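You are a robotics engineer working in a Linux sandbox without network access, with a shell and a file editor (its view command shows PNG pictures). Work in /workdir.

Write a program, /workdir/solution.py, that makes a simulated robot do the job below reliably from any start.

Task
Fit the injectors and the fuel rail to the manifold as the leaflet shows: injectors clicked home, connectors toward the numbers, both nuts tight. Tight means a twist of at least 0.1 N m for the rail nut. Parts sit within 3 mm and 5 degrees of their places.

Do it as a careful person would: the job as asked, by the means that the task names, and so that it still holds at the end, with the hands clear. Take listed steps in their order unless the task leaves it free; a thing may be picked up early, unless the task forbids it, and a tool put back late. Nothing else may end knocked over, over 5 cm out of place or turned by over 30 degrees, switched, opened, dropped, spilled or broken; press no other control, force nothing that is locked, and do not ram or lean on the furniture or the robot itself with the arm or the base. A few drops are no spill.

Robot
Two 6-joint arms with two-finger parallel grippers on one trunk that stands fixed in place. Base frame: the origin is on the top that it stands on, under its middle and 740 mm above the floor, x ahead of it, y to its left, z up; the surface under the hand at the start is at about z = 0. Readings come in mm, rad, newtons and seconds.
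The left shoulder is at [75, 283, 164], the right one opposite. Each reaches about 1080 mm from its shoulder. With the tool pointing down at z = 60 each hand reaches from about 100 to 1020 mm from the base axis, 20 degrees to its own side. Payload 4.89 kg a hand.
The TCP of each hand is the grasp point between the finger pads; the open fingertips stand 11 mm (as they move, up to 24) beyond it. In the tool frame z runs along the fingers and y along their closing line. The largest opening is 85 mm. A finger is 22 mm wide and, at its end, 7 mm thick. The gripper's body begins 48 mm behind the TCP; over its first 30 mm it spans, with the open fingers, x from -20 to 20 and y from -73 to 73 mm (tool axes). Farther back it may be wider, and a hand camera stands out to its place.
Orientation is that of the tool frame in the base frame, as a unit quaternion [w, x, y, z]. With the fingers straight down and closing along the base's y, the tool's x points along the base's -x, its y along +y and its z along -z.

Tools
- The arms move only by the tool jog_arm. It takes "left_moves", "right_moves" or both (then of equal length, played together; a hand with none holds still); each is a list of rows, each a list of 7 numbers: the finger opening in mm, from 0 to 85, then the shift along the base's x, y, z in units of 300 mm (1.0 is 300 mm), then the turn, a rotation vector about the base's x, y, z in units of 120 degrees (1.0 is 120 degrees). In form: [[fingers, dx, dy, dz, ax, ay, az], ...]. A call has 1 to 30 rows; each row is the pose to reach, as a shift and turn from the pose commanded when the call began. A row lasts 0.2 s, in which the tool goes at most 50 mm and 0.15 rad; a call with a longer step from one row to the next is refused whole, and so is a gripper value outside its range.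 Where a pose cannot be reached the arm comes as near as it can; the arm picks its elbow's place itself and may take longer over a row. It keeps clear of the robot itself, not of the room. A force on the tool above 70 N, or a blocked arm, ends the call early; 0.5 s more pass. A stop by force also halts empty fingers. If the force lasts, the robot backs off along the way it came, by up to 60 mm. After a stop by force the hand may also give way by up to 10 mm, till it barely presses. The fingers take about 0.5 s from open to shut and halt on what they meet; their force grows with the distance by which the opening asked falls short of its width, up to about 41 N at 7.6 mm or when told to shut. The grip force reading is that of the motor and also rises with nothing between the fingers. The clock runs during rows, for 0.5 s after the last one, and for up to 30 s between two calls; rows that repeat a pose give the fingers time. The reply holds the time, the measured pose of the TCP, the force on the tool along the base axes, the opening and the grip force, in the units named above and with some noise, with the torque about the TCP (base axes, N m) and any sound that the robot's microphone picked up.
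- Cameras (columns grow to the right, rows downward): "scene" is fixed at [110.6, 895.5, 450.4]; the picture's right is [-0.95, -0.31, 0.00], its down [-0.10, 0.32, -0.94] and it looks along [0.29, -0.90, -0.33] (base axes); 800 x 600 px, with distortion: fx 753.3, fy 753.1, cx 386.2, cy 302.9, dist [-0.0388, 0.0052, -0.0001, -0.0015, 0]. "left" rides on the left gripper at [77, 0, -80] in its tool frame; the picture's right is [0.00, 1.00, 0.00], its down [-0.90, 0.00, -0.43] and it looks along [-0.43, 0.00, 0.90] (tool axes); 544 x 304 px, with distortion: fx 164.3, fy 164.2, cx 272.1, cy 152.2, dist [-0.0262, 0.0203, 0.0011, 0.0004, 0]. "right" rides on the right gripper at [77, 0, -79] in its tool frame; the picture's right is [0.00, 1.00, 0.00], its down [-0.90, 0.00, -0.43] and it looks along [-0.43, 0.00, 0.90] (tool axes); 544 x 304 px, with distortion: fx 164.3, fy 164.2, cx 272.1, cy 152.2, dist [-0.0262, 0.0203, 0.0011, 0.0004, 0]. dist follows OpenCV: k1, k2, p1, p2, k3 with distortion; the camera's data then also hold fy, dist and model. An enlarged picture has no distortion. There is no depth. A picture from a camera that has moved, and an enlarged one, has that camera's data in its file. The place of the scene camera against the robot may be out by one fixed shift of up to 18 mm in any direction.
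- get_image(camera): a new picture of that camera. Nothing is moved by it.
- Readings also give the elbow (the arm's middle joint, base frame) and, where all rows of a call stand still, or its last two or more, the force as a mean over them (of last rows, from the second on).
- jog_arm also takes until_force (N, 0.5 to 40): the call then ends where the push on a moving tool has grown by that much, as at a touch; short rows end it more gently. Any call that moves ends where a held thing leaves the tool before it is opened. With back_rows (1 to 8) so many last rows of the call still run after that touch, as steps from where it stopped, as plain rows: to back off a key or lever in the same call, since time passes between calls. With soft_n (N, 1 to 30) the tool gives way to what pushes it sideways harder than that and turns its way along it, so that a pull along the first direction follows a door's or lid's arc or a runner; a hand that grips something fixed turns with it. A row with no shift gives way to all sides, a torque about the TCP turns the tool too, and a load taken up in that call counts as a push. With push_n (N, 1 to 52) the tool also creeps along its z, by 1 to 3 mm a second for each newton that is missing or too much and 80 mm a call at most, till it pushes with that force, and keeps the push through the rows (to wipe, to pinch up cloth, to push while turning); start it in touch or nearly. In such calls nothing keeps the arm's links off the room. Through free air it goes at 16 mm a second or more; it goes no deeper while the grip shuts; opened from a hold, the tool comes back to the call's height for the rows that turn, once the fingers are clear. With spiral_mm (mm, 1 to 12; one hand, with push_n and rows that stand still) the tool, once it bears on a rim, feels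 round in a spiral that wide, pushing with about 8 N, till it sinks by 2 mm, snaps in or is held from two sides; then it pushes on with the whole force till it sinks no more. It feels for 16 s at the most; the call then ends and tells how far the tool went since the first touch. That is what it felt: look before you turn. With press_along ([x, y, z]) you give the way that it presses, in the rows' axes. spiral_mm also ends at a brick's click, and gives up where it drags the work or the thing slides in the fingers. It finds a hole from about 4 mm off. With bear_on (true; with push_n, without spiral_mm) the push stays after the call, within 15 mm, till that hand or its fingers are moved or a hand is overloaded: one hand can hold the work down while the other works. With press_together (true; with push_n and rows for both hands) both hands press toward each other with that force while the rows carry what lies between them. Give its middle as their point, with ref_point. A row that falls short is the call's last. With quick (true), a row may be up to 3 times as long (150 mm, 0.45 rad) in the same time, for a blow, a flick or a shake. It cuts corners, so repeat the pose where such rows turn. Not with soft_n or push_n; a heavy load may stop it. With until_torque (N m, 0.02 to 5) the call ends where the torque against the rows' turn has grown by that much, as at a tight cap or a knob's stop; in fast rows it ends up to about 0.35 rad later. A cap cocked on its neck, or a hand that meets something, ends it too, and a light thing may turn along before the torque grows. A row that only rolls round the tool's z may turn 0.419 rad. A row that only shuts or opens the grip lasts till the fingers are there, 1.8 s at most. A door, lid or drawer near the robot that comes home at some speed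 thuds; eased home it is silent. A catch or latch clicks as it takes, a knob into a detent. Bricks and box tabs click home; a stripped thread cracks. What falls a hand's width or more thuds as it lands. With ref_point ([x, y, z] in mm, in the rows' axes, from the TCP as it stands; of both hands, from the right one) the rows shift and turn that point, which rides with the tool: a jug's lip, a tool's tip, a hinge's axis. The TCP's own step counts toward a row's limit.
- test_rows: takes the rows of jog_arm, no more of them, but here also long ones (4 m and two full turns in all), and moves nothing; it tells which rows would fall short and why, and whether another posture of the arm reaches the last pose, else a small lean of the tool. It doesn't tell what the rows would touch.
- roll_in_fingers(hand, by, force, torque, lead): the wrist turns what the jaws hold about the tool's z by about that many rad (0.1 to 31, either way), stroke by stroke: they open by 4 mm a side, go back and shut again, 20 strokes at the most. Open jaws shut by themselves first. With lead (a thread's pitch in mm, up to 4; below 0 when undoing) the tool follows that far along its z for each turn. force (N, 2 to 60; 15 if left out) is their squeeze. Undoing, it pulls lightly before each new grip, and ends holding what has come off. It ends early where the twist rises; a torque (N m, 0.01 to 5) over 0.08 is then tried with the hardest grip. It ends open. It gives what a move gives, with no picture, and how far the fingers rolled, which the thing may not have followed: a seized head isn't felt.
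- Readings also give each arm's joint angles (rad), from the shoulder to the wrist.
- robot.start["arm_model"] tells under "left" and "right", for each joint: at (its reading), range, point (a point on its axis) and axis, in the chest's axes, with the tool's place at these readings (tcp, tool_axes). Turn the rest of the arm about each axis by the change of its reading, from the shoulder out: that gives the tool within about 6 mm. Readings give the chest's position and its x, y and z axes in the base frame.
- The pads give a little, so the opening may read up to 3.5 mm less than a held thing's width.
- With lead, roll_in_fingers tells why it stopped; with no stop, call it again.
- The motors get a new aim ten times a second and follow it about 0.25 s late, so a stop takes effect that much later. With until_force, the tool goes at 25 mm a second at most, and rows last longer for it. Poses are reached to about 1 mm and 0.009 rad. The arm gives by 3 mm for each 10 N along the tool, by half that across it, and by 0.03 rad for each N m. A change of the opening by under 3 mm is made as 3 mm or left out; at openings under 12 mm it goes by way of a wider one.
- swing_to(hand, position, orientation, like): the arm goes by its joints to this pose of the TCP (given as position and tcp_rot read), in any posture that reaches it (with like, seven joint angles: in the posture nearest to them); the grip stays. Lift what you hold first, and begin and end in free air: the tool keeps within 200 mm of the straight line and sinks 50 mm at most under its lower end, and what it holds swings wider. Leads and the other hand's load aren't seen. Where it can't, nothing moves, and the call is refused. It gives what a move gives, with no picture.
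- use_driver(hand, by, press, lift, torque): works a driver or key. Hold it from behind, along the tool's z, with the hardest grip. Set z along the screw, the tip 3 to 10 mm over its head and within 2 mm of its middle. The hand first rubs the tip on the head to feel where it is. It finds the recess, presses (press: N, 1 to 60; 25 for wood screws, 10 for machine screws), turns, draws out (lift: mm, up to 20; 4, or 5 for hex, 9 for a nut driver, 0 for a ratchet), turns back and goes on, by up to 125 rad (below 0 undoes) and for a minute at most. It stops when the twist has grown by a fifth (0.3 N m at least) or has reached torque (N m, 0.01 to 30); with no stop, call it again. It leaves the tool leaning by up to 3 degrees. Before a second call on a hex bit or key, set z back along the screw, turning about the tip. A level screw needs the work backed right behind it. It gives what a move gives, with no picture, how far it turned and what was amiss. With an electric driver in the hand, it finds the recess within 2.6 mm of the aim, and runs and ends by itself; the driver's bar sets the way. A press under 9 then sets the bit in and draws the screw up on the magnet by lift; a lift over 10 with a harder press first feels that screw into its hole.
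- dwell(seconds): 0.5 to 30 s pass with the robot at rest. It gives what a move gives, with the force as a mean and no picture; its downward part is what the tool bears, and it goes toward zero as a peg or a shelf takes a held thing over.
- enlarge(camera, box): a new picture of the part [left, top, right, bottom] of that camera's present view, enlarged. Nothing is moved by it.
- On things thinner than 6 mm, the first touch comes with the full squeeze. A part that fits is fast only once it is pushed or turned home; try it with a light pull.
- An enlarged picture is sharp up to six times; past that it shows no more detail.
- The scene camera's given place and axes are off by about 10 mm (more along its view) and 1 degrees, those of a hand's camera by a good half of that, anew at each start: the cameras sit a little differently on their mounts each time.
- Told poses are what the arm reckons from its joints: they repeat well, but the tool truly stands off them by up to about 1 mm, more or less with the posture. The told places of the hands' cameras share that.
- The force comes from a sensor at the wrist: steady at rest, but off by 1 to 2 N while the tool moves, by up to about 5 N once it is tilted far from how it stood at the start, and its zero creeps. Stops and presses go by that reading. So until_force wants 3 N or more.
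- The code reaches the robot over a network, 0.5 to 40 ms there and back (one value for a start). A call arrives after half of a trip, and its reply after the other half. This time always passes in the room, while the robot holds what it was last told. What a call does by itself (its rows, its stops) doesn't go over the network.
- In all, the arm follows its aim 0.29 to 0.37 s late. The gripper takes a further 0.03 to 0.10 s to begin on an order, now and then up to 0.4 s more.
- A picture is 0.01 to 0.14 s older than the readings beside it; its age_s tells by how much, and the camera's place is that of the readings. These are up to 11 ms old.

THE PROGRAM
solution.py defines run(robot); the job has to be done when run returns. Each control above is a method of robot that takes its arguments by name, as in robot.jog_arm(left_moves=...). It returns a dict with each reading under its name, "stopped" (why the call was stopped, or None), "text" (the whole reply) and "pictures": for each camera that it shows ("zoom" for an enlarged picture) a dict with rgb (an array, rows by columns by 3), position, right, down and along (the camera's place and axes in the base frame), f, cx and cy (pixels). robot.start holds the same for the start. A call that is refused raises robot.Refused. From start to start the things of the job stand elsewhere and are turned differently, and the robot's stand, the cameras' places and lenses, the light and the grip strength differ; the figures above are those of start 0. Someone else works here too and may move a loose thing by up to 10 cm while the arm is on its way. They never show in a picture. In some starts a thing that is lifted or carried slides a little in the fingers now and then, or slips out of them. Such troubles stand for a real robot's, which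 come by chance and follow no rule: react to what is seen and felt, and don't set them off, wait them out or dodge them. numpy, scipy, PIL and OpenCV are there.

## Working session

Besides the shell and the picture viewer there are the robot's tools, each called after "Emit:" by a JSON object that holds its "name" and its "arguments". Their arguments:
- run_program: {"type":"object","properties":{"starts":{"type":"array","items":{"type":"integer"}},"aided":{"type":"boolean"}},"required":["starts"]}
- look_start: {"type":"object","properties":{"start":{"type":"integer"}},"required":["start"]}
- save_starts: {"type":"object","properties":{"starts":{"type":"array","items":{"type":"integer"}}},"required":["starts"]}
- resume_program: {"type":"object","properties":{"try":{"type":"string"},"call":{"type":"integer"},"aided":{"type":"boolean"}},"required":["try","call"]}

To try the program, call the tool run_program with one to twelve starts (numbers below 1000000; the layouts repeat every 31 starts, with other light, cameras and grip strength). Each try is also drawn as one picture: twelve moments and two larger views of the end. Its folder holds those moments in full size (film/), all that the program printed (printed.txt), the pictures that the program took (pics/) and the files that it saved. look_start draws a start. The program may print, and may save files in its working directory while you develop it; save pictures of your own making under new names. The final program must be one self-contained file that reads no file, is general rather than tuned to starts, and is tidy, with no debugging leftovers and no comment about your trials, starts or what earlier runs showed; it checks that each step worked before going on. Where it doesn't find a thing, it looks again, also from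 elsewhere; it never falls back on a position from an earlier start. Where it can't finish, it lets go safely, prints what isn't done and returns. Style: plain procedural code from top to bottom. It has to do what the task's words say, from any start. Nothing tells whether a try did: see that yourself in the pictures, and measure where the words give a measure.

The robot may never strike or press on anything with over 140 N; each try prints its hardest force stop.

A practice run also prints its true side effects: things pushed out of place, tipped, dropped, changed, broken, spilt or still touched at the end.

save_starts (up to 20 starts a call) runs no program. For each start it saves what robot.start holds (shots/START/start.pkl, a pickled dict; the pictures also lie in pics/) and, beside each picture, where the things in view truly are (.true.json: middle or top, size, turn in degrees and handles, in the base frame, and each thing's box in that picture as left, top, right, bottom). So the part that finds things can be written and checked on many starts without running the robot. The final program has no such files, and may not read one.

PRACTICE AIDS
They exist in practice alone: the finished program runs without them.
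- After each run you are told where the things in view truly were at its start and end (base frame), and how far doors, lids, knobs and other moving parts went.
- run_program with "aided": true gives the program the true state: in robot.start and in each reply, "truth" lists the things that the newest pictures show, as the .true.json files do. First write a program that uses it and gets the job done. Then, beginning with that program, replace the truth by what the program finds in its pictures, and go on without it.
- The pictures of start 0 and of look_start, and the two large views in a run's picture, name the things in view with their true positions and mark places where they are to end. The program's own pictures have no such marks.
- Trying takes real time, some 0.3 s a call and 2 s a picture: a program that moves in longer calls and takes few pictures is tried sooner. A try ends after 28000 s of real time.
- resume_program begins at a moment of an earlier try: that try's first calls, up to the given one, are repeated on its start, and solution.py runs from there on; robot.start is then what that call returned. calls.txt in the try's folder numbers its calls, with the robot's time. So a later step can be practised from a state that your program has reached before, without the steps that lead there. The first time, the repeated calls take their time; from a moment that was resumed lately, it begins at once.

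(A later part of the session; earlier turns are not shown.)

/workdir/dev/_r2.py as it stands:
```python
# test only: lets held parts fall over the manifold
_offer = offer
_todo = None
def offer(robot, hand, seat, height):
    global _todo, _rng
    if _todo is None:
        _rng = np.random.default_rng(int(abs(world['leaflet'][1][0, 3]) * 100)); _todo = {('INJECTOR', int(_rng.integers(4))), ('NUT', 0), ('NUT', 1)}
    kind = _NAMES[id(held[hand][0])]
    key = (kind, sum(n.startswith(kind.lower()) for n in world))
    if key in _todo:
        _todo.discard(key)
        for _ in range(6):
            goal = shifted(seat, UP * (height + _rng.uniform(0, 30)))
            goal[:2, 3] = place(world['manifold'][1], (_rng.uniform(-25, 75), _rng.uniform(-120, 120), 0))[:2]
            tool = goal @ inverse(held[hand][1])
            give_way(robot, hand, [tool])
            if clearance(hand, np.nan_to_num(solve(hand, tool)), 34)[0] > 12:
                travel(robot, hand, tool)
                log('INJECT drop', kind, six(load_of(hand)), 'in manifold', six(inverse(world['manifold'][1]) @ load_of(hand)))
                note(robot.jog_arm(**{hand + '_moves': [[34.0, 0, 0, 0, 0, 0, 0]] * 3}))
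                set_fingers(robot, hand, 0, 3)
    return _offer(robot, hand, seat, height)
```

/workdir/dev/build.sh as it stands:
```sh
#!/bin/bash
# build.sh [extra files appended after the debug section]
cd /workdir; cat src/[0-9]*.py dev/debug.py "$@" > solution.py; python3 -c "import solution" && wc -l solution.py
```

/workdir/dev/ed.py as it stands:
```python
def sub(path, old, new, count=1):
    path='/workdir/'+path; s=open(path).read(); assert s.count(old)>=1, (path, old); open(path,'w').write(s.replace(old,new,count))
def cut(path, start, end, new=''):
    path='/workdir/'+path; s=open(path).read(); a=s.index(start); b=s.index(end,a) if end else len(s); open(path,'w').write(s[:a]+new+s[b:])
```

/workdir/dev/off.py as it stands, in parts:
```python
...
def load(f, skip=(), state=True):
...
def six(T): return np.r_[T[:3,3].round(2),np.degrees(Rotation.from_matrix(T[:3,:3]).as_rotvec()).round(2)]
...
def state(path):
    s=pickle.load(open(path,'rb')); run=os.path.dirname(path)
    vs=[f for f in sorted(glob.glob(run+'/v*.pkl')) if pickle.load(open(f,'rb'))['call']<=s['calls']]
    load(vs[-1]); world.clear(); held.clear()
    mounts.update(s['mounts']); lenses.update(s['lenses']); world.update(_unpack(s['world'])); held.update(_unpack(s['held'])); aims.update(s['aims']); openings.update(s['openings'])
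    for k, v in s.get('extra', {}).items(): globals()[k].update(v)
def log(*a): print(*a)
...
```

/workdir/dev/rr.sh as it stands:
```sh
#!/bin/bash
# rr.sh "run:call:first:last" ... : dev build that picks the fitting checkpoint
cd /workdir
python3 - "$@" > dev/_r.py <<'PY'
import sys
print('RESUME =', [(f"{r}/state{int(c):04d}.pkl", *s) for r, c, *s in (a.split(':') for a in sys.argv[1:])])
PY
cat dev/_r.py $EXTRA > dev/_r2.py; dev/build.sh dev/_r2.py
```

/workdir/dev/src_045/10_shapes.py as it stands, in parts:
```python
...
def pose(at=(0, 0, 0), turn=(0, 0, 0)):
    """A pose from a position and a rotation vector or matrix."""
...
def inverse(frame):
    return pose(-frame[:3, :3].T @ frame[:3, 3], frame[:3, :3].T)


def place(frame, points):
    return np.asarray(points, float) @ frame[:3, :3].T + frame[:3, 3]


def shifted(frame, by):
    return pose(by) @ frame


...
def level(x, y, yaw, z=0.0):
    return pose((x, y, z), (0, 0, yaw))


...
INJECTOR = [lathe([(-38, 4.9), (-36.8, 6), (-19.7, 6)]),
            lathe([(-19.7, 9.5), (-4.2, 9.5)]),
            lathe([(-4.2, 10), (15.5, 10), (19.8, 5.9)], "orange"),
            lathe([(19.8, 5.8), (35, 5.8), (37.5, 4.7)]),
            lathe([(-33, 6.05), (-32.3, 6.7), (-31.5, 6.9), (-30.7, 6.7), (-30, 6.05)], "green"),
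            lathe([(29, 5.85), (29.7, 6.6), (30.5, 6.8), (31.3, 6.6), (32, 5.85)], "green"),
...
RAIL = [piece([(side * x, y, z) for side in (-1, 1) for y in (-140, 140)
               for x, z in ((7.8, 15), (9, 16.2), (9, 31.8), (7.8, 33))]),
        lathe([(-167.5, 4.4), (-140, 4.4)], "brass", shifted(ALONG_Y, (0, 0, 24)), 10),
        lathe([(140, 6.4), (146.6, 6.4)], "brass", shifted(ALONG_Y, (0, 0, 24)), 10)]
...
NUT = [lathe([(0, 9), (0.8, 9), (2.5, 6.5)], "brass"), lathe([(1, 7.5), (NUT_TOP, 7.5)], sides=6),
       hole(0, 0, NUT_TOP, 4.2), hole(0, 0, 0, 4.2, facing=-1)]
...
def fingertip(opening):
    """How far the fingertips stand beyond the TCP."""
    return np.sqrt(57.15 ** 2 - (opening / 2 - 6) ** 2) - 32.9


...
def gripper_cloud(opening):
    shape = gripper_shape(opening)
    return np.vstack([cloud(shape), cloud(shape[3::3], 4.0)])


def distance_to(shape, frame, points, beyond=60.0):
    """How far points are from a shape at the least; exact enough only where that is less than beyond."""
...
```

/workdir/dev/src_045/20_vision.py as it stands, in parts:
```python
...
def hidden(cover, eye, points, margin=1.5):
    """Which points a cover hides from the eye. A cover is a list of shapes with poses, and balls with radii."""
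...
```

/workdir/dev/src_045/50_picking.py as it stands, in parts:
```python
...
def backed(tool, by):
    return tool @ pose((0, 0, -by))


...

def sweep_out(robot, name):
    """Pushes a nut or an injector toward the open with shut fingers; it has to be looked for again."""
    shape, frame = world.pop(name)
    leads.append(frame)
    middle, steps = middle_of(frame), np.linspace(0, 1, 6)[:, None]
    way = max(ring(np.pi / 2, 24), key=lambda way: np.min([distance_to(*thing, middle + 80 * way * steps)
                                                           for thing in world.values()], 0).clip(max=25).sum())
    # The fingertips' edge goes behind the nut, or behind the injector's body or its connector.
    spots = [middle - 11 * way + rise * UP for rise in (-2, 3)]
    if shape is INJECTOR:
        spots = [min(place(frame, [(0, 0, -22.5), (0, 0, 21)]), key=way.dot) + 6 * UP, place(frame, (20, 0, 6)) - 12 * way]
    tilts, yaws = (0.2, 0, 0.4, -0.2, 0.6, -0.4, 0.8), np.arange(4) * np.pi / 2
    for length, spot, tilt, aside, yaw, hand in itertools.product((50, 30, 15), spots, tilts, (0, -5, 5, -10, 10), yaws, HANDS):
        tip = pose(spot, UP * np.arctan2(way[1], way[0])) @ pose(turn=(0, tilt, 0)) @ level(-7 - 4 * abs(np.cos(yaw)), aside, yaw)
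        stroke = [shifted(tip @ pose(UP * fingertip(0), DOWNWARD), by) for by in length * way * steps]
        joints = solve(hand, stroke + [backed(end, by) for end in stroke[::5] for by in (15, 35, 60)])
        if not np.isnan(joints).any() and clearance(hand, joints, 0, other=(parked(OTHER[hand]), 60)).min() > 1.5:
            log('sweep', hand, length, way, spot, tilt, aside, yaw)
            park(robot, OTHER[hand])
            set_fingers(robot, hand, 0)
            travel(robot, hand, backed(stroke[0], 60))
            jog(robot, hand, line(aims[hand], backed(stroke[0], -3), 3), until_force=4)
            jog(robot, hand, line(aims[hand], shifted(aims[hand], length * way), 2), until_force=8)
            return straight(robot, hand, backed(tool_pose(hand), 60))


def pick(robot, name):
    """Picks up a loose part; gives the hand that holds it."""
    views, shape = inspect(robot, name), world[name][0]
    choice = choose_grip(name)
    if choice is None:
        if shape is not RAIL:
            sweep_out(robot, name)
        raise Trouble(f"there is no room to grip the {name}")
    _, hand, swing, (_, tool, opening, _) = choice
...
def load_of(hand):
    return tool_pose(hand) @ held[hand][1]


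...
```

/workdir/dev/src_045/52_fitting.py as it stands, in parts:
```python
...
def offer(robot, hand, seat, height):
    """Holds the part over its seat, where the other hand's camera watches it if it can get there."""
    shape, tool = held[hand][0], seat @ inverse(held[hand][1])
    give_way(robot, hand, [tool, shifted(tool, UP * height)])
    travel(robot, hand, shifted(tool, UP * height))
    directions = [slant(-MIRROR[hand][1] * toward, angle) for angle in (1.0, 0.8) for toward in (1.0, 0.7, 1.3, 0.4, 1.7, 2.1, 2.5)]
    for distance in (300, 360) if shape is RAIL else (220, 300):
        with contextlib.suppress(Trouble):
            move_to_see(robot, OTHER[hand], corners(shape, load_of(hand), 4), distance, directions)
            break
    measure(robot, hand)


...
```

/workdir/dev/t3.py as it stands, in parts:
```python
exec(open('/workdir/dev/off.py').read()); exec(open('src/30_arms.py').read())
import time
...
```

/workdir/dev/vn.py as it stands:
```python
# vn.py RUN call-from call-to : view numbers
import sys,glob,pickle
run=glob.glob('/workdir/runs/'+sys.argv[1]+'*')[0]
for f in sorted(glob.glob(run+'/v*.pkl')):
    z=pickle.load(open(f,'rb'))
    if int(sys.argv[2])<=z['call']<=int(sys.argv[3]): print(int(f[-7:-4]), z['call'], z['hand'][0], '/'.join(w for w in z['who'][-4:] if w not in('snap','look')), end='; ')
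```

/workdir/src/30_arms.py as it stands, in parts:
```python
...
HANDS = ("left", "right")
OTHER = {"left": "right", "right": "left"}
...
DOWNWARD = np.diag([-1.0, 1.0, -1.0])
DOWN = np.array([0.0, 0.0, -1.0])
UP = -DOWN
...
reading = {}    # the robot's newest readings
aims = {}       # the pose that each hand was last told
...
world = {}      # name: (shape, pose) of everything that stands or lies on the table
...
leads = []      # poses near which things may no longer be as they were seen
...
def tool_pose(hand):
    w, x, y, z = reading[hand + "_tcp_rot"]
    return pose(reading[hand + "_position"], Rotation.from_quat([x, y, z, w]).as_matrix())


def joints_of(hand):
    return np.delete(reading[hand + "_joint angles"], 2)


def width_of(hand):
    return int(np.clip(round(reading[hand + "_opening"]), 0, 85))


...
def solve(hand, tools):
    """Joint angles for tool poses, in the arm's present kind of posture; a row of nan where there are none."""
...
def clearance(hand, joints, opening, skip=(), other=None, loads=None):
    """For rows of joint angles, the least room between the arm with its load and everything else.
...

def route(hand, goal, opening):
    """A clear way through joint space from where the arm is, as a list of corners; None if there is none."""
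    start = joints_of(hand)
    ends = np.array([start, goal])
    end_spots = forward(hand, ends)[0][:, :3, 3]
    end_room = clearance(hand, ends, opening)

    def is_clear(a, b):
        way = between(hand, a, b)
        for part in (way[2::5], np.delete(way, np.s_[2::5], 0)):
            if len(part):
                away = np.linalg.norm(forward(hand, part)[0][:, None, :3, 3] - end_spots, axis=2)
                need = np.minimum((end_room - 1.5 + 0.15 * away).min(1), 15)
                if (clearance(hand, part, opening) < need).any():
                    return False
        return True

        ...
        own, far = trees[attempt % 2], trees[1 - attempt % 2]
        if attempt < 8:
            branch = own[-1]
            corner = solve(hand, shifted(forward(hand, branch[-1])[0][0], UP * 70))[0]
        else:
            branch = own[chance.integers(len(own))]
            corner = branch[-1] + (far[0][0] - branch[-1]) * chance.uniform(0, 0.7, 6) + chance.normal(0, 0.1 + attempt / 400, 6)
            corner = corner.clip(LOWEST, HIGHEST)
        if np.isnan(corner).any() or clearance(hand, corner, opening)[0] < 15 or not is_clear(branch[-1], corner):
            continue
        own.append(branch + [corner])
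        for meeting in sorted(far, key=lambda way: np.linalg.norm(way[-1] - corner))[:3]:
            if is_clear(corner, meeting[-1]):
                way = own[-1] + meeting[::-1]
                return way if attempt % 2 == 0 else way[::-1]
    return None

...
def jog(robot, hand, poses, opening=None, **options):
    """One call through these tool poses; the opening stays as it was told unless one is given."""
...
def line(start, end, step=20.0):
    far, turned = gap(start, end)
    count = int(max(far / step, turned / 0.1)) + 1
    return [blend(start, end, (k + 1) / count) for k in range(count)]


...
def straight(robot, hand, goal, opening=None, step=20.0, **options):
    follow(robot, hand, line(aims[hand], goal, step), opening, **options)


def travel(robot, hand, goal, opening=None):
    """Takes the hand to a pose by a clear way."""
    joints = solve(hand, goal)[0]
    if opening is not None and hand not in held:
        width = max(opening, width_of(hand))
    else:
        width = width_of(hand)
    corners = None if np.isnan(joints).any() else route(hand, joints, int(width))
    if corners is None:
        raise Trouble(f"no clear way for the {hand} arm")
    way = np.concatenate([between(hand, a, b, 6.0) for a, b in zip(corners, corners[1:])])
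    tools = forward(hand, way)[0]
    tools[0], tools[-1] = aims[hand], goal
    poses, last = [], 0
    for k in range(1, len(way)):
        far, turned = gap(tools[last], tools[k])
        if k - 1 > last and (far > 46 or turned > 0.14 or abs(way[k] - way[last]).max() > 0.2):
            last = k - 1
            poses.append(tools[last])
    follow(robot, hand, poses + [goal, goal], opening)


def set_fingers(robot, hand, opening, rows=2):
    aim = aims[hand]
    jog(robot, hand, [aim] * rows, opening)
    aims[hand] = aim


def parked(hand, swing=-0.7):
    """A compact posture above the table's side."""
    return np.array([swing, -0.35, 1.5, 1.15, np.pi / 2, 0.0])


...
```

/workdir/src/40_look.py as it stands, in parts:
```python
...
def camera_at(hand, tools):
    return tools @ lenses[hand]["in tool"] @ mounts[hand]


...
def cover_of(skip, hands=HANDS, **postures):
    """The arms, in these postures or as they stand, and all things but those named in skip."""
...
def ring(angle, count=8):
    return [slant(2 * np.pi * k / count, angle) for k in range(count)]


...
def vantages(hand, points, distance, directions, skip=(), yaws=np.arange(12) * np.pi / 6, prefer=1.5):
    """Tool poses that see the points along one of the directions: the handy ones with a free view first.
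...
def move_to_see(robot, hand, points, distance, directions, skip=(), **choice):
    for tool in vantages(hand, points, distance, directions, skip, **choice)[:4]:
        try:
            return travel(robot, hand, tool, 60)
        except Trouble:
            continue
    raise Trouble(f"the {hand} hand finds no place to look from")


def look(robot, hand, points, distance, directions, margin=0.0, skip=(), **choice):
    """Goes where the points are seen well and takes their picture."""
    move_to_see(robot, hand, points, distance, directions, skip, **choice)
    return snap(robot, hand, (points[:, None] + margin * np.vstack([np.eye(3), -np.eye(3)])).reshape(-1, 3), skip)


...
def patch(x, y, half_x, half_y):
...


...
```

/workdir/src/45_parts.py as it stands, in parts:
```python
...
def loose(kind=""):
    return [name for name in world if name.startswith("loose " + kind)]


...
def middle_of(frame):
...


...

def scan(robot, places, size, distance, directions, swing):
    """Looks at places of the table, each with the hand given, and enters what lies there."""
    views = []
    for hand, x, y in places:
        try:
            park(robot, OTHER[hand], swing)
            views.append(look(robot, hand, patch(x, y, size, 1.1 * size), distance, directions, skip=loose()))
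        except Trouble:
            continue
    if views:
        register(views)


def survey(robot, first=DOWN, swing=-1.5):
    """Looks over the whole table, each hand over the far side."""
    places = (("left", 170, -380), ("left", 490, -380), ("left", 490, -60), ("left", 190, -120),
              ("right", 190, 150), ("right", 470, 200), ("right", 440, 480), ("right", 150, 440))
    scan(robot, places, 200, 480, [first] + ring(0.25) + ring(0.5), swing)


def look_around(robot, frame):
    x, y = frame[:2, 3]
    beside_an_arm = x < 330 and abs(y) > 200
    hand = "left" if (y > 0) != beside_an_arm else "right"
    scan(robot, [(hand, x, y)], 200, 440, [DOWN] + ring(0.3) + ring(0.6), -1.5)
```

```bash
cd /workdir && cat > dev/t35.py <<'EOF'
exec(open('/workdir/dev/off.py').read())
import time
r,c=sys.argv[1].split(':'); run=f'runs/{r}'; state(f'{run}/state{int(c):04d}.pkl')
s=pickle.load(open(f'{run}/state{int(c):04d}.pkl','rb'))
frame=s['leads'][-1] if s['leads'] else world[loose('nut')[0]][1]
for n in loose('nut'): del world[n]
M=world['manifold'][1]
print(sys.argv[1], 'M',six(M)[[0,1,5]], 'nut',six(inverse(M)@frame).round(), 'mid', place(inverse(M),middle_of(frame)).round(), list(world))
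middle, steps = middle_of(frame), np.linspace(0, 1, 6)[:, None]
t0=time.time()
ways=sorted(ring(np.pi/2,24), key=lambda way: -np.min([distance_to(*thing, middle + 80 * way * steps) for thing in world.values()], 0).clip(max=25).sum())
for way in ways[:1]:
    res=[]
    for rise, tilt, aside, yaw, hand in itertools.product((-2,3), (0.2,0,0.4,-0.2,0.6,-0.4,0.8,0.9,1.0,1.1,1.2), (0,-5,5,-10,10), np.arange(4)*np.pi/2, HANDS):
        spot=middle-11*way+rise*UP; length=15
        tip = pose(spot, UP * np.arctan2(way[1], way[0])) @ pose(turn=(0, tilt, 0)) @ level(-7 - 4 * abs(np.cos(yaw)), aside, yaw)
        stroke = [shifted(tip @ pose(UP * fingertip(0), DOWNWARD), by) for by in length * way * steps[::5]]
        joints = solve(hand, stroke)
        pts=np.vstack([place(t,gripper_cloud(0)) for t in stroke]); g=min(min(distance_to(*th,pts).min() for th in world.values()), pts[:,2].min())
        cl=clearance(hand, joints, 0, other=(parked(OTHER[hand]), 60)).min() if g>-1 and not np.isnan(joints).any() else -99
        res.append((round(cl,1),round(g,1),rise,tilt,aside,round(yaw,1),hand))
    print('  way',way.round(2),'best full',[tuple(map(str,x)) for x in sorted(res,reverse=True)[:2]],'\n     best gripper',[tuple(map(str,x)) for x in sorted(res,key=lambda r:-r[1])[:2]])
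EOF
for a in 044_start43:387 044_start44:335 044_start46:442 044_start47:426 044_start62:427 044_start64:369 044_start68:307 044_start69:345; do python3 dev/t35.py $a > /tmp/t35_${a//[:]/_}.txt 2>&1 & done; wait; cat /tmp/t35_*.txt | tr -d "'"; nproc
```

```text
044_start43:387 M [334.71  30.33  -0.05] nut [-9. -0. 16. 11. 97. 23.] mid [-3.  1. 16.] [mast, manifold, leaflet, rack, injector 1, injector 2, injector 3, injector 4, rail, nut 1]
  way [-1.  0. -0.] best full [(-1.8, 2.0, 3, 0.9, -5, 4.7, left), (-1.8, 2.0, 3, 0.9, -5, 1.6, left)] 
     best gripper [(-29.6, 5.7, 3, 1.1, 0, 1.6, left), (-49.9, 5.7, 3, 1.1, 0, 1.6, right)]
044_start44:335 M [334.49 129.78   0.08] nut [ 36. -12.  18.  23.  95.   6.] mid [ 43. -13.  17.] [mast, manifold, leaflet, rack, injector 4, injector 3, injector 2, injector 1, rail, nut 1]
  way [ 1.  0. -0.] best full [(-99, -1.8, 3, 0.2, 10, 3.1, right), (-99, -1.8, 3, 0.2, 10, 3.1, left)] 
     best gripper [(-99, -1.8, 3, 0.2, 10, 0.0, left), (-99, -1.8, 3, 0.2, 10, 0.0, right)]
044_start46:442 M [284.55  31.29  -0.11] nut [-17.   4.   9.  -0.   1.  10.] mid [-17.   4.  16.] [mast, manifold, leaflet, rack, injector 1, injector 4, injector 3, injector 2, rail, nut 1]
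  way [-1.  0. -0.] best full [(2.2, 3.5, 3, 0.8, 5, 3.1, left), (2.2, 3.5, 3, 0.8, 5, 0.0, left)] 
     best gripper [(0.5, 8.3, 3, 0.8, 5, 1.6, left), (-0.8, 8.3, 3, 0.8, 5, 1.6, right)]
044_start47:426 M [335.65 130.75   0.1 ] nut [  53.  -72.   47. -110.   83.   80.] mid [ 50. -67.  43.] [mast, manifold, leaflet, rack, injector 1, injector 2, injector 3, injector 4, rail, nut 1]
  way [ 1.  0. -0.] best full [(-99, -3.6, 3, 0, 10, 3.1, right), (-99, -3.6, 3, 0, 10, 3.1, left)] 
     best gripper [(-99, -3.6, 3, 0, 10, 0.0, left), (-99, -3.6, 3, 0, 10, 0.0, right)]
044_start62:427 M [335.12  29.54   0.12] nut [ 6. 90.  5.  0. -3. 30.] mid [ 6. 90. 12.] [mast, manifold, leaflet, rack, injector 1, injector 4, injector 3, injector 2, rail, nut 1]
  way [-1.  0. -0.] best full [(-0.1, 1.0, 3, 1.0, 10, 4.7, left), (-0.5, 0.4, -2, 0.9, 10, 4.7, left)] 
     best gripper [(-21.7, 2.7, 3, 1.1, 10, 1.6, left), (-40.8, 2.7, 3, 1.1, 10, 1.6, right)]
044_start64:369 M [286.15 130.45  -0.04] nut [-17.  -9.  17.  41.  93.  11.] mid [-11. -11.  16.] [mast, manifold, leaflet, rack, injector 1, injector 4, injector 2, injector 3, rail, nut 1]
  way [-1.  0. -0.] best full [(7.4, 7.5, 3, 1.0, -10, 4.7, left), (6.2, 7.9, 3, 1.0, -10, 0.0, left)] 
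     best gripper [(-34.5, 8.0, 3, 1.2, -10, 0.0, left), (-74.9, 8.0, 3, 1.2, -10, 0.0, right)]
044_start68:307 M [235.85 -69.8   -0.18] nut [  45.  -62.   58. -144.   -3.   -1.] mid [ 45. -58.  52.] [mast, manifold, leaflet, rack, injector 1, injector 4, injector 2, injector 3, rail]
  way [-0.97 -0.26 -0.  ] best full [(-99, -4.7, 3, -0.2, -10, 3.1, right), (-99, -4.7, 3, -0.2, -10, 3.1, left)] 
     best gripper [(-99, -4.7, 3, -0.2, -10, 0.0, left), (-99, -4.7, 3, -0.2, -10, 0.0, right)]
044_start69:345 M [335.69 130.58  -0.12] nut [ 55.  93.  20.  76.  83. -57.] mid [56. 86. 18.] [mast, manifold, leaflet, rack, injector 4, injector 1, injector 2, injector 3, rail, nut 1]
  way [ 1.  0. -0.] best full [(-99, -6.0, 3, 0, 0, 3.1, right), (-99, -6.0, 3, 0, 0, 3.1, left)] 
     best gripper [(-99, -6.0, 3, 0, 0, 0.0, left), (-99, -6.0, 3, 0, 0, 0.0, right)]
2
```

```bash
cd /workdir && python3 - <<'EOF'
import sys; sys.path.insert(0,'dev')
from ed import sub, cut
cut('src/50_picking.py','def sweep_out(','def pick(','''def openness(start, way):
    """How freely a part can go from a point in a direction."""
    room = np.min([distance_to(*thing, np.linspace(start, start + 100 * way, 21)) for thing in world.values()], 0)
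    return (room.clip(max=25) * (np.minimum.accumulate(room) > min(room[0], 4) - 1)).sum()


def sweep_out(robot, name):
    """Pushes a nut or an injector toward the open with shut fingers; it has to be looked for again."""
    shape, frame = world.pop(name)
    leads.append(frame)
    middle, steps = middle_of(frame), np.linspace(0, 1, 6)[:, None]
    way = max(ring(np.pi / 2, 24), key=lambda way: openness(middle, way))
    # The fingertips' edge goes behind the nut, or behind the injector's body or its connector.
    spots = [middle - 11 * way + rise * UP for rise in (-2, 3)]
    if shape is INJECTOR:
        spots = [min(place(frame, [(0, 0, -22.5), (0, 0, 21)]), key=way.dot) + 6 * UP, place(frame, (20, 0, 6)) - 12 * way]
    tilts, yaws = (0.2, 0, 0.4, -0.2, 0.6, -0.4, 0.8, 0.9, 1.0), np.arange(4) * np.pi / 2
    for length, spot, tilt, aside, yaw in itertools.product((50, 30, 15), spots, tilts, (0, -5, 5, -10, 10), yaws):
        tip = pose(spot, UP * np.arctan2(way[1], way[0])) @ pose(turn=(0, tilt, 0)) @ level(-7 - 4 * abs(np.cos(yaw)), aside, yaw)
        stroke = [shifted(tip @ pose(UP * fingertip(0), DOWNWARD), by) for by in length * way * steps]
        if distance_to(*world["manifold"], place(stroke[0], gripper_cloud(0)), 5).min() < 1:
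            continue
        for hand in HANDS:
            joints = solve(hand, stroke + [backed(end, by) for by in (15, 35, 60) for end in stroke[::5]])
            if not np.isnan(joints).any() and clearance(hand, joints, 0, other=(parked(OTHER[hand], -1.5), 60)).min() > 1:
                log('sweep', hand, length, way, spot, tilt, aside, yaw)
                park(robot, OTHER[hand], -1.5)
                set_fingers(robot, hand, 0)
                travel(robot, hand, backed(stroke[0], 60))
                jog(robot, hand, line(aims[hand], backed(stroke[0], -3), 3), until_force=4)
                jog(robot, hand, line(aims[hand], shifted(aims[hand], length * way), 2), until_force=8)
                return straight(robot, hand, backed(tool_pose(hand), 60))


''')
EOF
cat > dev/t36.py <<'EOF'
exec(open('/workdir/dev/off.py').read())
import time
class Stop(Exception): pass
def park(*a): raise Stop
for a in sys.argv[1:]:
    r,c=a.split(':'); f=f'runs/{r}/state{int(c):04d}.pkl'; state(f); s=pickle.load(open(f,'rb'))
    if not loose('nut'): world['loose nut 99']=(NUT,s['leads'][-1])
    print(a); t0=time.time()
    try: sweep_out(None,loose('nut')[0])
    except Stop: pass
    print('  ',round(time.time()-t0))
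EOF
python3 dev/t36.py 044_start43:387 044_start44:335 044_start46:442 044_start47:426 > /tmp/a.txt & python3 dev/t36.py 044_start62:427 044_start64:369 044_start68:307 044_start69:345; wait; cat /tmp/a.txt; ls runs/044_start49/state*; grep TROUBLE runs/044_start49/log.txt | sed -n 6,10p | cut -c1-120
```

```text
044_start62:427
   4
044_start64:369
sweep left 50 [-1.  0. -0.] [286.3  119.88  14.04] 0.8 -5 4.71238898038469
   5
044_start68:307
sweep right 50 [ 1.  0. -0.] [ 155.   -375.73    5.  ] 0.8 10 1.5707963267948966
   5
044_start69:345
   4
044_start43:387
   27
044_start44:335
   1
044_start46:442
   31
044_start47:426
sweep left 50 [ 1.  0. -0.] [340.37 -71.34   5.  ] 0.4 0 0.0
   2
runs/044_start49/state0049.pkl
runs/044_start49/state0061.pkl
runs/044_start49/state0100.pkl
runs/044_start49/state0136.pkl
runs/044_start49/state0171.pkl
runs/044_start49/state0197.pkl
runs/044_start49/state0238.pkl
runs/044_start49/state0260.pkl
runs/044_start49/state0274.pkl
runs/044_start49/state0296.pkl
runs/044_start49/state0306.pkl
runs/044_start49/state0370.pkl
runs/044_start49/state0384.pkl
runs/044_start49/state0404.pkl
runs/044_start49/state0432.pkl
runs/044_start49/state0453.pkl
runs/044_start49/state0475.pkl
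runs/044_start49/state0496.pkl
runs/044_start49/state0520.pkl
runs/044_start49/state0543.pkl
runs/044_start49/state0564.pkl
runs/044_start49/state0585.pkl
[c384 t908 r880] TROUBLE the second nut the nut had to be laid down to be gripped anew
[c404 t960 r927] TROUBLE the second nut the part has slipped out of the left hand
[c432 t1021 r980] TROUBLE the second nut no nut is found
[c453 t1065 r1015] TROUBLE the second nut no nut is found
[c475 t1114 r1054] TROUBLE the second nut no nut is found
```

```bash
cd /workdir && python3 - <<'EOF'
import sys; sys.path.insert(0,'dev')
from ed import sub, cut
cut('src/50_picking.py','def sweep_out(','def pick(','''def pushers(shape, frame, way):
    """Tool poses with room for shut fingers whose tips' edge is behind a nut, or an injector's body or connector."""
    spots, tools = [middle_of(frame) - 11 * way + rise * UP for rise in (-2, 3)], []
    if shape is INJECTOR:
        spots = [min(place(frame, [(0, 0, -22.5), (0, 0, 21)]), key=way.dot) + 6 * UP, place(frame, (20, 0, 6)) - 12 * way]
    swerves, tilts = (0, -0.35, 0.35, -0.7, 0.7), (0.2, 0, 0.4, -0.2, 0.6, -0.4, 0.8, 1.0)
    for swerve, spot, tilt, aside, quarter in itertools.product(swerves, spots, tilts, (0, -5, 5, -10, 10), range(4)):
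        edge = pose(spot, UP * (np.arctan2(way[1], way[0]) + swerve)) @ pose(turn=(0, tilt, 0))
        tool = edge @ level(-7 if quarter % 2 else -11, aside, quarter * np.pi / 2) @ pose(UP * fingertip(0), DOWNWARD)
        if all(distance_to(*thing, place(tool, gripper_cloud(0)), 2).min() > 1 for thing in world.values()):
            tools.append(tool)
    return tools


def sweep_out(robot, name):
    """Pushes a nut or an injector toward the open; it has to be looked for again."""
    shape, frame = world.pop(name)
    leads.append(frame)
    way = max(ring(np.pi / 2, 24), key=lambda way: openness(middle_of(frame), way))
    for length, tool, hand in itertools.product((50, 30, 15), pushers(shape, frame, way), HANDS):
        stroke = [shifted(tool, by) for by in np.linspace(0 * way, length * way, 6)]
        joints = solve(hand, stroke + [backed(end, by) for by in (15, 35, 60) for end in stroke[::5]])
        if not np.isnan(joints).any() and all(clearance(hand, rows, 0, other=(parked(OTHER[hand], -1.5), 60)).min() > 1
                                              for rows in (joints[-1], joints)):
            log('sweep', hand, length, way, six(tool))
            park(robot, OTHER[hand], -1.5)
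            set_fingers(robot, hand, 0)
            travel(robot, hand, backed(tool, 60))
            jog(robot, hand, line(aims[hand], backed(tool, -3), 3), until_force=4)
            jog(robot, hand, line(aims[hand], shifted(aims[hand], length * way), 2), until_force=8)
            return straight(robot, hand, backed(tool_pose(hand), 60))


''')
EOF
python3 dev/t36.py 044_start43:387 044_start44:335 044_start46:442 > /tmp/a.txt & python3 dev/t36.py 044_start62:427 044_start64:369 044_start69:345; wait; cat /tmp/a.txt; ls runs/044_start4[356]/state0[34]* runs/044_start64/state03*
```

```text
044_start62:427
   5
044_start64:369
sweep left 50 [-1.  0. -0.] [ 274.01  124.88   35.74 -100.29  100.29  -42.4 ]
   4
044_start69:345
   3
044_start43:387
   8
044_start44:335
   2
044_start46:442
sweep left 50 [-1.  0. -0.] [265.18  34.4   40.78 113.71  79.54  33.63]
   5
runs/044_start43/state0333.pkl
runs/044_start43/state0355.pkl
runs/044_start43/state0387.pkl
runs/044_start43/state0417.pkl
runs/044_start43/state0447.pkl
runs/044_start43/state0476.pkl
runs/044_start43/state0485.pkl
runs/044_start45/state0301.pkl
runs/044_start45/state0316.pkl
runs/044_start45/state0368.pkl
runs/044_start45/state0385.pkl
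runs/044_start45/state0406.pkl
runs/044_start45/state0427.pkl
runs/044_start45/state0448.pkl
runs/044_start45/state0470.pkl
runs/044_start45/state0491.pkl
runs/044_start46/state0320.pkl
runs/044_start46/state0336.pkl
runs/044_start46/state0385.pkl
runs/044_start46/state0411.pkl
runs/044_start46/state0427.pkl
runs/044_start46/state0442.pkl
runs/044_start46/state0472.pkl
runs/044_start46/state0486.pkl
runs/044_start46/state0496.pkl
runs/044_start64/state0355.pkl
runs/044_start64/state0360.pkl
runs/044_start64/state0369.pkl
runs/044_start64/state0380.pkl
```

```bash
cd /workdir && cat > dev/few.py <<'EOF'
_range = range
def attempt(robot, what, step, *arguments, _a=attempt):
    count = [0]
    def limited(robot, tries, *a):
        if tries > 5: raise SystemExit
        return step(robot, tries, *a)
    try: return _a(robot, what, limited, *arguments)
    except SystemExit: return False
EOF
EXTRA=dev/few.py dev/rr.sh "044_start45:368:the second nut" "044_start49:404:the second nut" "044_start46:427:the second nut" "044_start64:355:the second nut"
```

```text
2072 solution.py
```

Emit:
{"name": "resume_program", "arguments": {"try": "044_start45", "call": 368, "aided": true}}

```text
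start 45: the program ran to its end; ended at 1282 s after 85 calls; force stops 0; side effects: none; picture: runs/046_start45/film.png
truly, at the start (base frame, mm): fuel rail middle [277.0, -293.0, 17.0], turned -4.0 degrees; orange injector middle [455.0, 224.0, 9.0], turned -39.0 degrees; orange injector middle [154.0, 242.0, 9.0], turned 32.0 degrees; orange injector middle [359.0, 192.0, 17.0], turned 121.0 degrees; orange injector middle [211.0, 404.0, 9.0], turned 8.0 degrees; rail nut middle [407.0, -187.0, 7.0], turned 15.0 degrees; rail nut middle [490.0, -33.0, 7.0], turned 80.0 degrees; fuel rail leaflet middle [621.0, 56.0, 133.0], turned -90.0 degrees
truly, at the end (base frame, mm): fuel rail middle [354.0, 19.0, 113.0], turned -90.0 degrees; orange injector middle [328.0, -84.0, 72.0], turned -90.0 degrees; orange injector middle [328.0, 144.0, 72.0], turned -90.0 degrees; orange injector middle [328.0, -8.0, 72.0], turned -90.0 degrees; orange injector middle [328.0, 68.0, 72.0], turned -91.0 degrees; rail nut middle [371.0, 106.0, 137.0], turned 67.0 degrees; rail nut middle [371.0, -46.0, 137.0], turned -110.0 degrees; fuel rail leaflet middle [621.0, 56.0, 133.0], turned -90.0 degrees
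Done.
```

Emit:
{"name": "resume_program", "arguments": {"try": "044_start46", "call": 427, "aided": true}}

```text
start 46: the program ran to its end; ended at 1482 s after 131 calls; force stops 0; side effects: none; picture: runs/047_start46/film.png
truly, at the start (base frame, mm): fuel rail middle [256.0, -216.0, 17.0], turned -179.0 degrees; orange injector middle [426.0, 251.0, 9.0], turned 102.0 degrees; orange injector middle [392.0, 16.0, 15.0], turned 9.0 degrees; orange injector middle [440.0, 107.0, 9.0], turned -10.0 degrees; orange injector middle [450.0, -4.0, 9.0], turned -42.0 degrees; rail nut middle [128.0, -83.0, 7.0], turned -2.0 degrees; rail nut middle [169.0, -26.0, 7.0], turned -64.0 degrees; fuel rail leaflet middle [590.0, 112.0, 133.0], turned -90.0 degrees
truly, at the end (base frame, mm): fuel rail middle [304.0, 19.0, 113.0], turned -90.0 degrees; orange injector middle [278.0, -8.0, 72.0], turned -91.0 degrees; orange injector middle [278.0, 68.0, 72.0], turned -91.0 degrees; orange injector middle [278.0, -84.0, 72.0], turned -89.0 degrees; orange injector middle [278.0, 144.0, 72.0], turned -90.0 degrees; rail nut middle [321.0, 106.0, 137.0], turned -51.0 degrees; rail nut middle [321.0, -46.0, 137.0], turned 132.0 degrees
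the second nut: there is no room to grip the loose nut 527
the second nut: the nut had to be laid down to be gripped anew
Done.
```

Emit:
{"name": "resume_program", "arguments": {"try": "044_start49", "call": 404, "aided": true}}

```text
start 49: the program ran to its end; ended at 1256 s after 71 calls; force stops 0; side effects: none; picture: runs/048_start49/film.png
truly, at the start (base frame, mm): fuel rail middle [400.0, -325.0, 17.0], turned -129.0 degrees; orange injector middle [348.0, 547.0, 9.0], turned 99.0 degrees; orange injector middle [95.0, 267.0, 9.0], turned -157.0 degrees; orange injector middle [445.0, 385.0, 9.0], turned 122.0 degrees; orange injector middle [114.0, 110.0, 9.0], turned -43.0 degrees; rail nut middle [423.0, 115.0, 7.0], turned -134.0 degrees; rail nut middle [388.0, -97.0, 7.0], turned -162.0 degrees; fuel rail leaflet middle [594.0, 101.0, 133.0], turned -86.0 degrees
truly, at the end (base frame, mm): fuel rail middle [305.0, 69.0, 113.0], turned -90.0 degrees; orange injector middle [278.0, 42.0, 72.0], turned -91.0 degrees; orange injector middle [278.0, 194.0, 72.0], turned -90.0 degrees; orange injector middle [278.0, -34.0, 72.0], turned -90.0 degrees; orange injector middle [278.0, 118.0, 72.0], turned -90.0 degrees; rail nut middle [321.0, 4.0, 137.0], turned 10.0 degrees; rail nut middle [321.0, 156.0, 137.0], turned -52.0 degrees
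Done.
```

Emit:
{"name": "resume_program", "arguments": {"try": "044_start64", "call": 355, "aided": true}}

```text
start 64: the program ran to its end; ended at 1094 s after 70 calls; force stops 0; side effects: none; picture: runs/049_start64/film.png
truly, at the start (base frame, mm): fuel rail middle [299.0, -195.0, 17.0], turned 31.0 degrees; orange injector middle [426.0, 516.0, 9.0], turned -60.0 degrees; orange injector middle [416.0, 396.0, 9.0], turned -56.0 degrees; orange injector middle [176.0, 196.0, 9.0], turned -109.0 degrees; orange injector middle [437.0, 132.0, 9.0], turned -170.0 degrees; rail nut middle [387.0, -51.0, 7.0], turned 148.0 degrees; rail nut middle [205.0, 67.0, 7.0], turned 38.0 degrees; fuel rail leaflet middle [603.0, 148.0, 133.0], turned -87.0 degrees
truly, at the end (base frame, mm): fuel rail middle [304.0, 119.0, 113.0], turned -90.0 degrees; orange injector middle [278.0, 92.0, 72.0], turned -91.0 degrees; orange injector middle [278.0, 168.0, 72.0], turned -90.0 degrees; orange injector middle [278.0, 244.0, 72.0], turned -90.0 degrees; orange injector middle [278.0, 16.0, 72.0], turned -91.0 degrees; rail nut middle [321.0, 206.0, 137.0], turned 130.0 degrees; rail nut middle [276.0, 120.0, 16.0], turned -16.0 degrees
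the second nut: the loose nut 18 isn't where it was
the second nut: the part has moved
the second nut: the right hand finds no place to look from
the second nut: no clear way for the left arm
the second nut: the loose nut 457 isn't where it was
Not done: the second nut, trying the first nut again, the last look
```

```bash
cd /workdir && cut -c1-220 runs/049_start64/log.txt | head -40; ls runs/049_start64/state*
```

```text
[c357 t883 r542] nut [ 0.4  -0.23 -1.86  0.    0.    2.78] 0.4 0.23 0.21 T-me [ -45.2   66.5 -119.1] yaw -16.0 tilt 101/0
[c360 t892 r549] TROUBLE the second nut the loose nut 18 isn't where it was
[c362 t896 r552] nut [  0.22  -0.13   4.76   0.     0.   -30.17] 0.26 0.23 0.22 T-me [ -45.1   66.4 -125.8] yaw -16.0 tilt 101/0
[c373 t932 r575] any pose [273.37 116.95   4.24  -1.46 100.68   1.34] 0.35 0.6 T-me [-4.2  2.8 13.1] yaw -16.0 tilt 101/101
[c373 t932 r575] confirm [273.37 116.95   4.24  -1.46 100.68   1.34] 0.0 0.6 [0. 0. 0. 0. 0. 0.] T-me [-4.2  2.8 13.1] yaw -16.0 tilt 101/101
[c373 t932 r575] TROUBLE the second nut the part has moved
[c378 t952 r586] nut [ 0.31  0.17 -2.04 -0.    0.   -2.5 ] 0.36 0.22 0.18 T-me [ -45.9   65.4 -119. ] yaw -16.0 tilt 101/0
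[c396 t985 r610] TROUBLE the second nut the right hand finds no place to look from
[c397 t985 r612]    jog_arm left {'until_force': 25} |  | [] [216.0, 721.0, 541.4] F [1.2, 0.4, -0.3] M [-0.05, 0.17, -0.02] op 60.0 0.1
[c401 t1003 r619] nut [ 0.32  0.17  0.44 -0.    0.   -0.49] 0.31 0.23 0.18 T-me [ -45.9   65.4 -121.4] yaw -16.0 tilt 101/0
[c408 t1023 r635] any pose [268.73 121.77  17.63  -9.83 102.61 -30.96] 0.36 0.88 T-me [ 0.7  0.1 -0.3] yaw -16.0 tilt 101/101
[c408 t1023 r635] confirm [268.73 121.74  17.3  -10.78 102.66 -31.94] 0.9 0.88 [ 0.3   0.12  0.07  0.13  0.09 -1.18] T-me [0.7 0.2 0.1] yaw -16.0 tilt 101/101
[c408 t1023 r638] sweep left 50 [-1.  0. -0.] [ 274.03  124.83   35.63 -100.29  100.29  -42.4 ]
[c412 t1042 r649] TROUBLE the second nut no clear way for the left arm
[c416 t1052 r656] nut [  0.3    0.18   3.48  -0.     0.   -30.18] 0.21 0.23 0.18 T-me [ -45.9   65.4 -124.5] yaw -16.0 tilt 101/0
[c423 t1082 r678] TROUBLE the second nut the loose nut 457 isn't where it was
runs/049_start64/state0360.pkl
runs/049_start64/state0373.pkl
runs/049_start64/state0396.pkl
runs/049_start64/state0412.pkl
runs/049_start64/state0423.pkl
runs/049_start64/state0425.pkl
```

```bash
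cd /workdir && cat > dev/t37.py <<'EOF'
exec(open('/workdir/dev/off.py').read())
import time
state('runs/049_start64/state0412.pkl')
# the arms as they stood at that call
for h in HANDS:
    reading[h+'_joint angles']=np.insert(solve(h,aims[h])[0],2,0)
reading['left_opening']=0
tool=pose([274.03,124.83,35.63],np.radians([-100.29,100.29,-42.4]))
for by in (0,15,35,60,90,120):
    j=solve('left',backed(tool,by)); print(by,j,clearance('left',np.nan_to_num(j),0))
for up in (10,20,40,70,140):
    j=solve('left',shifted(backed(tool,60),UP*up)); print('up',up,j,clearance('left',np.nan_to_num(j),0))
print(joints_of('left'),clearance('left',joints_of('left'),0))
t0=time.time(); print(route('left',solve('left',backed(tool,60))[0],0),time.time()-t0)
EOF
python3 dev/t37.py
```

```text
0 [[0.97 0.45 2.7  3.69 2.2  2.36]] [2.19]
15 [[1.   0.39 2.71 3.6  2.22 2.4 ]] [5.83]
35 [[1.05 0.29 2.72 3.48 2.24 2.45]] [5.96]
60 [[1.11 0.17 2.71 3.31 2.27 2.52]] [13.96]
90 [[1.18 0.03 2.7  3.09 2.3  2.61]] [20.]
120 [[ 1.26 -0.1   2.66  2.87  2.32  2.71]] [20.]
up 10 [[1.11 0.11 2.71 3.25 2.27 2.52]] [13.95]
up 20 [[1.11 0.06 2.7  3.19 2.27 2.52]] [13.96]
up 40 [[ 1.11 -0.04  2.68  3.07  2.27  2.52]] [18.25]
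up 70 [[ 1.11 -0.16  2.64  2.91  2.27  2.52]] [20.]
up 140 [[ 1.11 -0.37  2.53  2.58  2.27  2.52]] [20.]
[-1.5  -0.35  1.5   1.15  1.57 -0.  ] [20.]
None 3.6481094360351562
```

```bash
cd /workdir && cat >> dev/t37.py <<'EOF'
goal=solve('left',backed(tool,60))[0]; s=joints_of('left')
for up in (0,70,140,210,280):
    g=solve('left',shifted(backed(tool,60),UP*up))[0]; print(up,g,clearance('left',np.linspace(s,g,16),0).round())
_r=np.random.default_rng
for seed in range(1,7):
    np.random.default_rng=lambda s=0: _r(seed)
    t0=time.time(); r=route('left',goal,0); print(seed,r and len(r),time.time()-t0)
EOF
python3 dev/t37.py | tail -11; grep -h "no clear way\|no place to look" runs/0[2-4]*/log.txt | grep TROUBLE | wc -l; grep -l "no clear way\|no place to look" runs/0[2-4]*/log.txt
```

```text
0 [1.11 0.17 2.71 3.31 2.27 2.52] [20. 20. 20. 20. 20. 20. 20. 20. 20. 20. 20. 20. -3. -9. -3. 14.]
70 [ 1.11 -0.16  2.64  2.91  2.27  2.52] [20. 20. 20. 20. 20. 20. 20. 20. 20. 20. 20. 20. 20. 20.  5. 20.]
140 [ 1.11 -0.37  2.53  2.58  2.27  2.52] [20. 20. 20. 20. 20. 20. 20. 20. 20. 20. 20. 20. 20. 20. 20. 20.]
210 [ 1.11 -0.49  2.38  2.33  2.27  2.52] [20. 20. 20. 20. 20. 20. 20. 20. 20. 20. 20. 20. 20. 20. 20. 20.]
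280 [ 1.11 -0.54  2.22  2.12  2.27  2.52] [20. 20. 20. 20. 20. 20. 20. 20. 20. 20. 20. 20. 20. 20. 20. 20.]
1 7 2.3100314140319824
2 None 4.154956340789795
3 None 5.5745110511779785
4 7 2.0554583072662354
5 None 3.8578109741210938
6 None 2.8598809242248535
47
runs/021_start1/log.txt
runs/022_start10/log.txt
runs/022_start6/log.txt
runs/022_start7/log.txt
runs/025_start12/log.txt
runs/025_start18/log.txt
runs/044_start43/log.txt
runs/044_start45/log.txt
runs/044_start46/log.txt
runs/044_start48/log.txt
runs/044_start64/log.txt
runs/049_start64/log.txt
```

```bash
cd /workdir && python3 - <<'EOF'
import sys; sys.path.insert(0,'dev')
from ed import sub, cut
sub('src/30_arms.py','''def route(hand, goal, opening):
    """A clear way through joint space from where the arm is, as a list of corners; None if there is none."""''','''def route(hand, goal, opening, room):
    """A way through joint space with this room, from where the arm is, as a list of corners; None if there is none."""''')
sub('src/30_arms.py','need = np.minimum((end_room - 1.5 + 0.15 * away).min(1), 15)','need = np.minimum((end_room - 1.5 + room * away / 100).min(1), room)')
sub('src/30_arms.py','clearance(hand, corner, opening)[0] < 15 or','clearance(hand, corner, opening)[0] < room or')
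sub('src/30_arms.py','''    if opening is not None and hand not in held:
        width = max(opening, width_of(hand))
    else:
        width = width_of(hand)
    corners = None if np.isnan(joints).any() else route(hand, joints, int(width))
''','''    width = width_of(hand) if opening is None else max(int(opening), width_of(hand))
    corners = None if np.isnan(joints).any() else route(hand, joints, width, 15) or route(hand, joints, width, 8)
''')
EOF
python3 dev/vn.py runs/049_start64 378 400 | tail -30; grep -h -B1 "no place to look" runs/044_start4[356]/log.txt | cut -c1-200; python3 - <<'EOF'
import pickle,numpy as np
s=pickle.load(open('/workdir/runs/049_start64/state0396.pkl','rb'))
for k,(sh,T) in s['world'].items(): print(k,T[:3,3].round())
print({h:a[:3,3].round() for h,a in s['aims'].items()})
EOF
```

```text
[c474 t1177 r1348]    off left [  89.98 -122.33   -0.94    0.16   -0.01   25.94] F [0.1, -0.5, 0.4]
[c476 t1182 r1351] TROUBLE the second nut the right hand finds no place to look from
--
[c518 t1317 r1601] nut [-0.    0.01  6.43 -0.    0.   22.19] 0.23 0.29 0.32 T-me [ -0.3 152.3  -6.4] yaw 68.0 tilt 0/0
[c539 t1359 r1648] TROUBLE the second nut the right hand finds no place to look from
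--
[c490 t1284 r1518] nut [ 0.    0.03 -4.91 -0.    0.    8.99] 0.24 0.34 0.28 T-me [  1.1 150.7   4.9] yaw -51.0 tilt 0/0
[c496 t1304 r1544] TROUBLE the second nut the right hand finds no place to look from
mast [0. 0. 0.]
manifold [286. 130.   0.]
leaflet [507. 144.   0.]
rack [285. 419.   0.]
injector 1 [286. 244.  72.]
injector 4 [285.  16.  72.]
injector 2 [286. 168.  72.]
injector 3 [285.  92.  72.]
rail [285. 130.  96.]
nut 1 [321. 206. 130.]
loose nut 456 [274. 119.   8.]
{'left': array([216., 722., 481.]), 'right': array([273., 255., 313.])}Traceback (most recent call last):
  File "/workdir/dev/vn.py", line 3, in <module>
    run=glob.glob('/workdir/runs/'+sys.argv[1]+'*')[0]
        ~~~~~~~~~~~~~~~~~~~~~~~~~~~~~~~~~~~~~~~~~~~^^^
IndexError: list index out of range
```

```bash
cd /workdir && python3 dev/vn.py 049_start64 390 398 | tail; cat > dev/t38.py <<'EOF'
exec(open('/workdir/dev/off.py').read())
import time
state('runs/049_start64/state0396.pkl')
for h in HANDS:
    reading[h+'_joint angles']=np.insert(solve(h,aims[h])[0],2,0); print(h,joints_of(h),clearance(h,joints_of(h),60))
name=loose('nut')[0]; shape,frame=world[name]
for hand in HANDS:
  vs=vantages(hand,corners(shape,frame),200,[DOWN]+ring(0.25)+ring(0.5)+ring(0.8),[name]); print(hand,len(vs))
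  for t in vs[:6]:
    j=solve(hand,t)[0]; print(six(t).round(),j,[bool(route(hand,j,60,r)) for r in (15,8)], hidden(cover_of([name],**{hand:j}),camera_at(hand,t)[:3,3],corners(shape,frame),0).mean())
EOF
python3 dev/t38.py
```

```text
12 390 r survey/scan; 13 392 r survey/scan; 14 394 r survey/scan; 15 396 r survey/scan; left [-1.5  -0.35  1.5   1.15  1.57 -0.  ] [13.01]
right [0.87 0.31 1.46 1.98 0.97 2.54] [18.55]
left 0
right 0
```

```bash
cd /workdir && python3 - <<'EOF'
import sys; sys.path.insert(0,'dev')
from ed import sub, cut
sub('src/40_look.py','''    for tool in vantages(hand, points, distance, directions, skip, **choice)[:4]:
        try:
            return travel(robot, hand, tool, 60)
        except Trouble:
            continue
''','''    for away in (distance, distance + 70):
        for tool in vantages(hand, points, away, directions, skip, **choice)[:4]:
            with contextlib.suppress(Trouble):
                return travel(robot, hand, tool, 60)
''')
sub('src/52_fitting.py','''    for distance in (300, 360) if shape is RAIL else (220, 300):
        with contextlib.suppress(Trouble):
            move_to_see(robot, OTHER[hand], corners(shape, load_of(hand), 4), distance, directions)
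            break
''','''    with contextlib.suppress(Trouble):
        move_to_see(robot, OTHER[hand], corners(shape, load_of(hand), 4), 300 if shape is RAIL else 220, directions)
''')
sub('src/45_parts.py','''        try:
            park(robot, OTHER[hand], swing)
            views.append(look(robot, hand, patch(x, y, size, 1.1 * size), distance, directions, skip=loose()))
        except Trouble:
            continue
''','''        with contextlib.suppress(Trouble):
            park(robot, OTHER[hand], swing)
            views.append(look(robot, hand, patch(x, y, 200, 220), distance, directions, skip=loose()))
''')
sub('src/45_parts.py','def scan(robot, places, size, distance,','def scan(robot, places, distance,')
sub('src/45_parts.py','scan(robot, places, 200, 480,','scan(robot, places, 480,')
sub('src/45_parts.py','scan(robot, [(hand, x, y)], 200, 440,','scan(robot, [(hand, x, y)], 440,')
sub('src/30_arms.py','''def parked(hand, swing=-0.7):''','''def parked(swing):''')
import re
for f in ['30_arms','50_picking','52_fitting','55_injectors']:
    p=f'/workdir/src/{f}.py'; s=open(p).read()
    s=re.sub(r'parked\((?:hand|OTHER\[hand\]|other|taker), ','parked(',s); open(p,'w').write(s)
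EOF
grep -n "parked(" src/*.py; grep -n "move_to_see\|find_leaflet" src/*.py | cut -c1-140; EXTRA=dev/few.py dev/rr.sh "044_start64:355:the second nut"
```

```text
src/30_arms.py:284:def parked(swing):
src/30_arms.py:297:    joints = parked(swing)
src/50_picking.py:108:            room = clearance(hand, way, grip[2], other=None if swing is None else (parked(swing), 60))
src/50_picking.py:211:        if not np.isnan(joints).any() and all(clearance(hand, rows, 0, other=(parked(-1.5), 60)).min() > 1
src/52_fitting.py:69:        park(robot, other, max(SWINGS, key=lambda swing: room_beside(hand, tools, parked(swing))))
src/55_injectors.py:13:    costs = (np.linalg.norm(give_joints - joints_of(giver), axis=1) + np.linalg.norm(take_joints - parked(0.2), axis=1)
src/40_look.py:81:def move_to_see(robot, hand, points, distance, directions, skip=(), **choice):
src/40_look.py:91:    move_to_see(robot, hand, points, distance, directions, skip, **choice)
src/40_look.py:205:def find_leaflet(robot, roughly=False):
src/50_picking.py:313:        find_leaflet(robot)
src/52_fitting.py:79:        move_to_see(robot, OTHER[hand], corners(shape, load_of(hand), 4), 300 if shape is RAIL else 220, directions)
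src/70_run.py:7:    find_leaflet(robot, roughly=True)
src/70_run.py:11:    find_leaflet(robot)
src/70_run.py:50:    move_to_see(robot, hand, corners(*world["rail"]), 360, directions, ["rail"])
src/70_run.py:77:                    find_leaflet(robot)
2064 solution.py
```

Emit:
{"name": "resume_program", "arguments": {"try": "044_start64", "call": 355, "aided": true}}

```text
start 64: the program ran to its end; ended at 1120 s after 78 calls; force stops 0; side effects: none; picture: runs/050_start64/film.png
truly, at the start (base frame, mm): fuel rail middle [299.0, -195.0, 17.0], turned 31.0 degrees; orange injector middle [426.0, 516.0, 9.0], turned -60.0 degrees; orange injector middle [416.0, 396.0, 9.0], turned -56.0 degrees; orange injector middle [176.0, 196.0, 9.0], turned -109.0 degrees; orange injector middle [437.0, 132.0, 9.0], turned -170.0 degrees; rail nut middle [387.0, -51.0, 7.0], turned 148.0 degrees; rail nut middle [205.0, 67.0, 7.0], turned 38.0 degrees; fuel rail leaflet middle [603.0, 148.0, 133.0], turned -87.0 degrees
truly, at the end (base frame, mm): fuel rail middle [304.0, 119.0, 113.0], turned -90.0 degrees; orange injector middle [278.0, 92.0, 72.0], turned -91.0 degrees; orange injector middle [278.0, 168.0, 72.0], turned -90.0 degrees; orange injector middle [278.0, 244.0, 72.0], turned -90.0 degrees; rail nut middle [321.0, 206.0, 137.0], turned 130.0 degrees; rail nut middle [265.0, 122.0, 15.0], turned 177.0 degrees
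the second nut: the loose nut 18 isn't where it was
the second nut: the part has moved
the second nut: the loose nut 457 isn't where it was
the second nut: there is no room to grip the loose nut 456
the second nut: the loose nut 458 isn't where it was
Not done: the second nut, trying the first nut again, the last look
```

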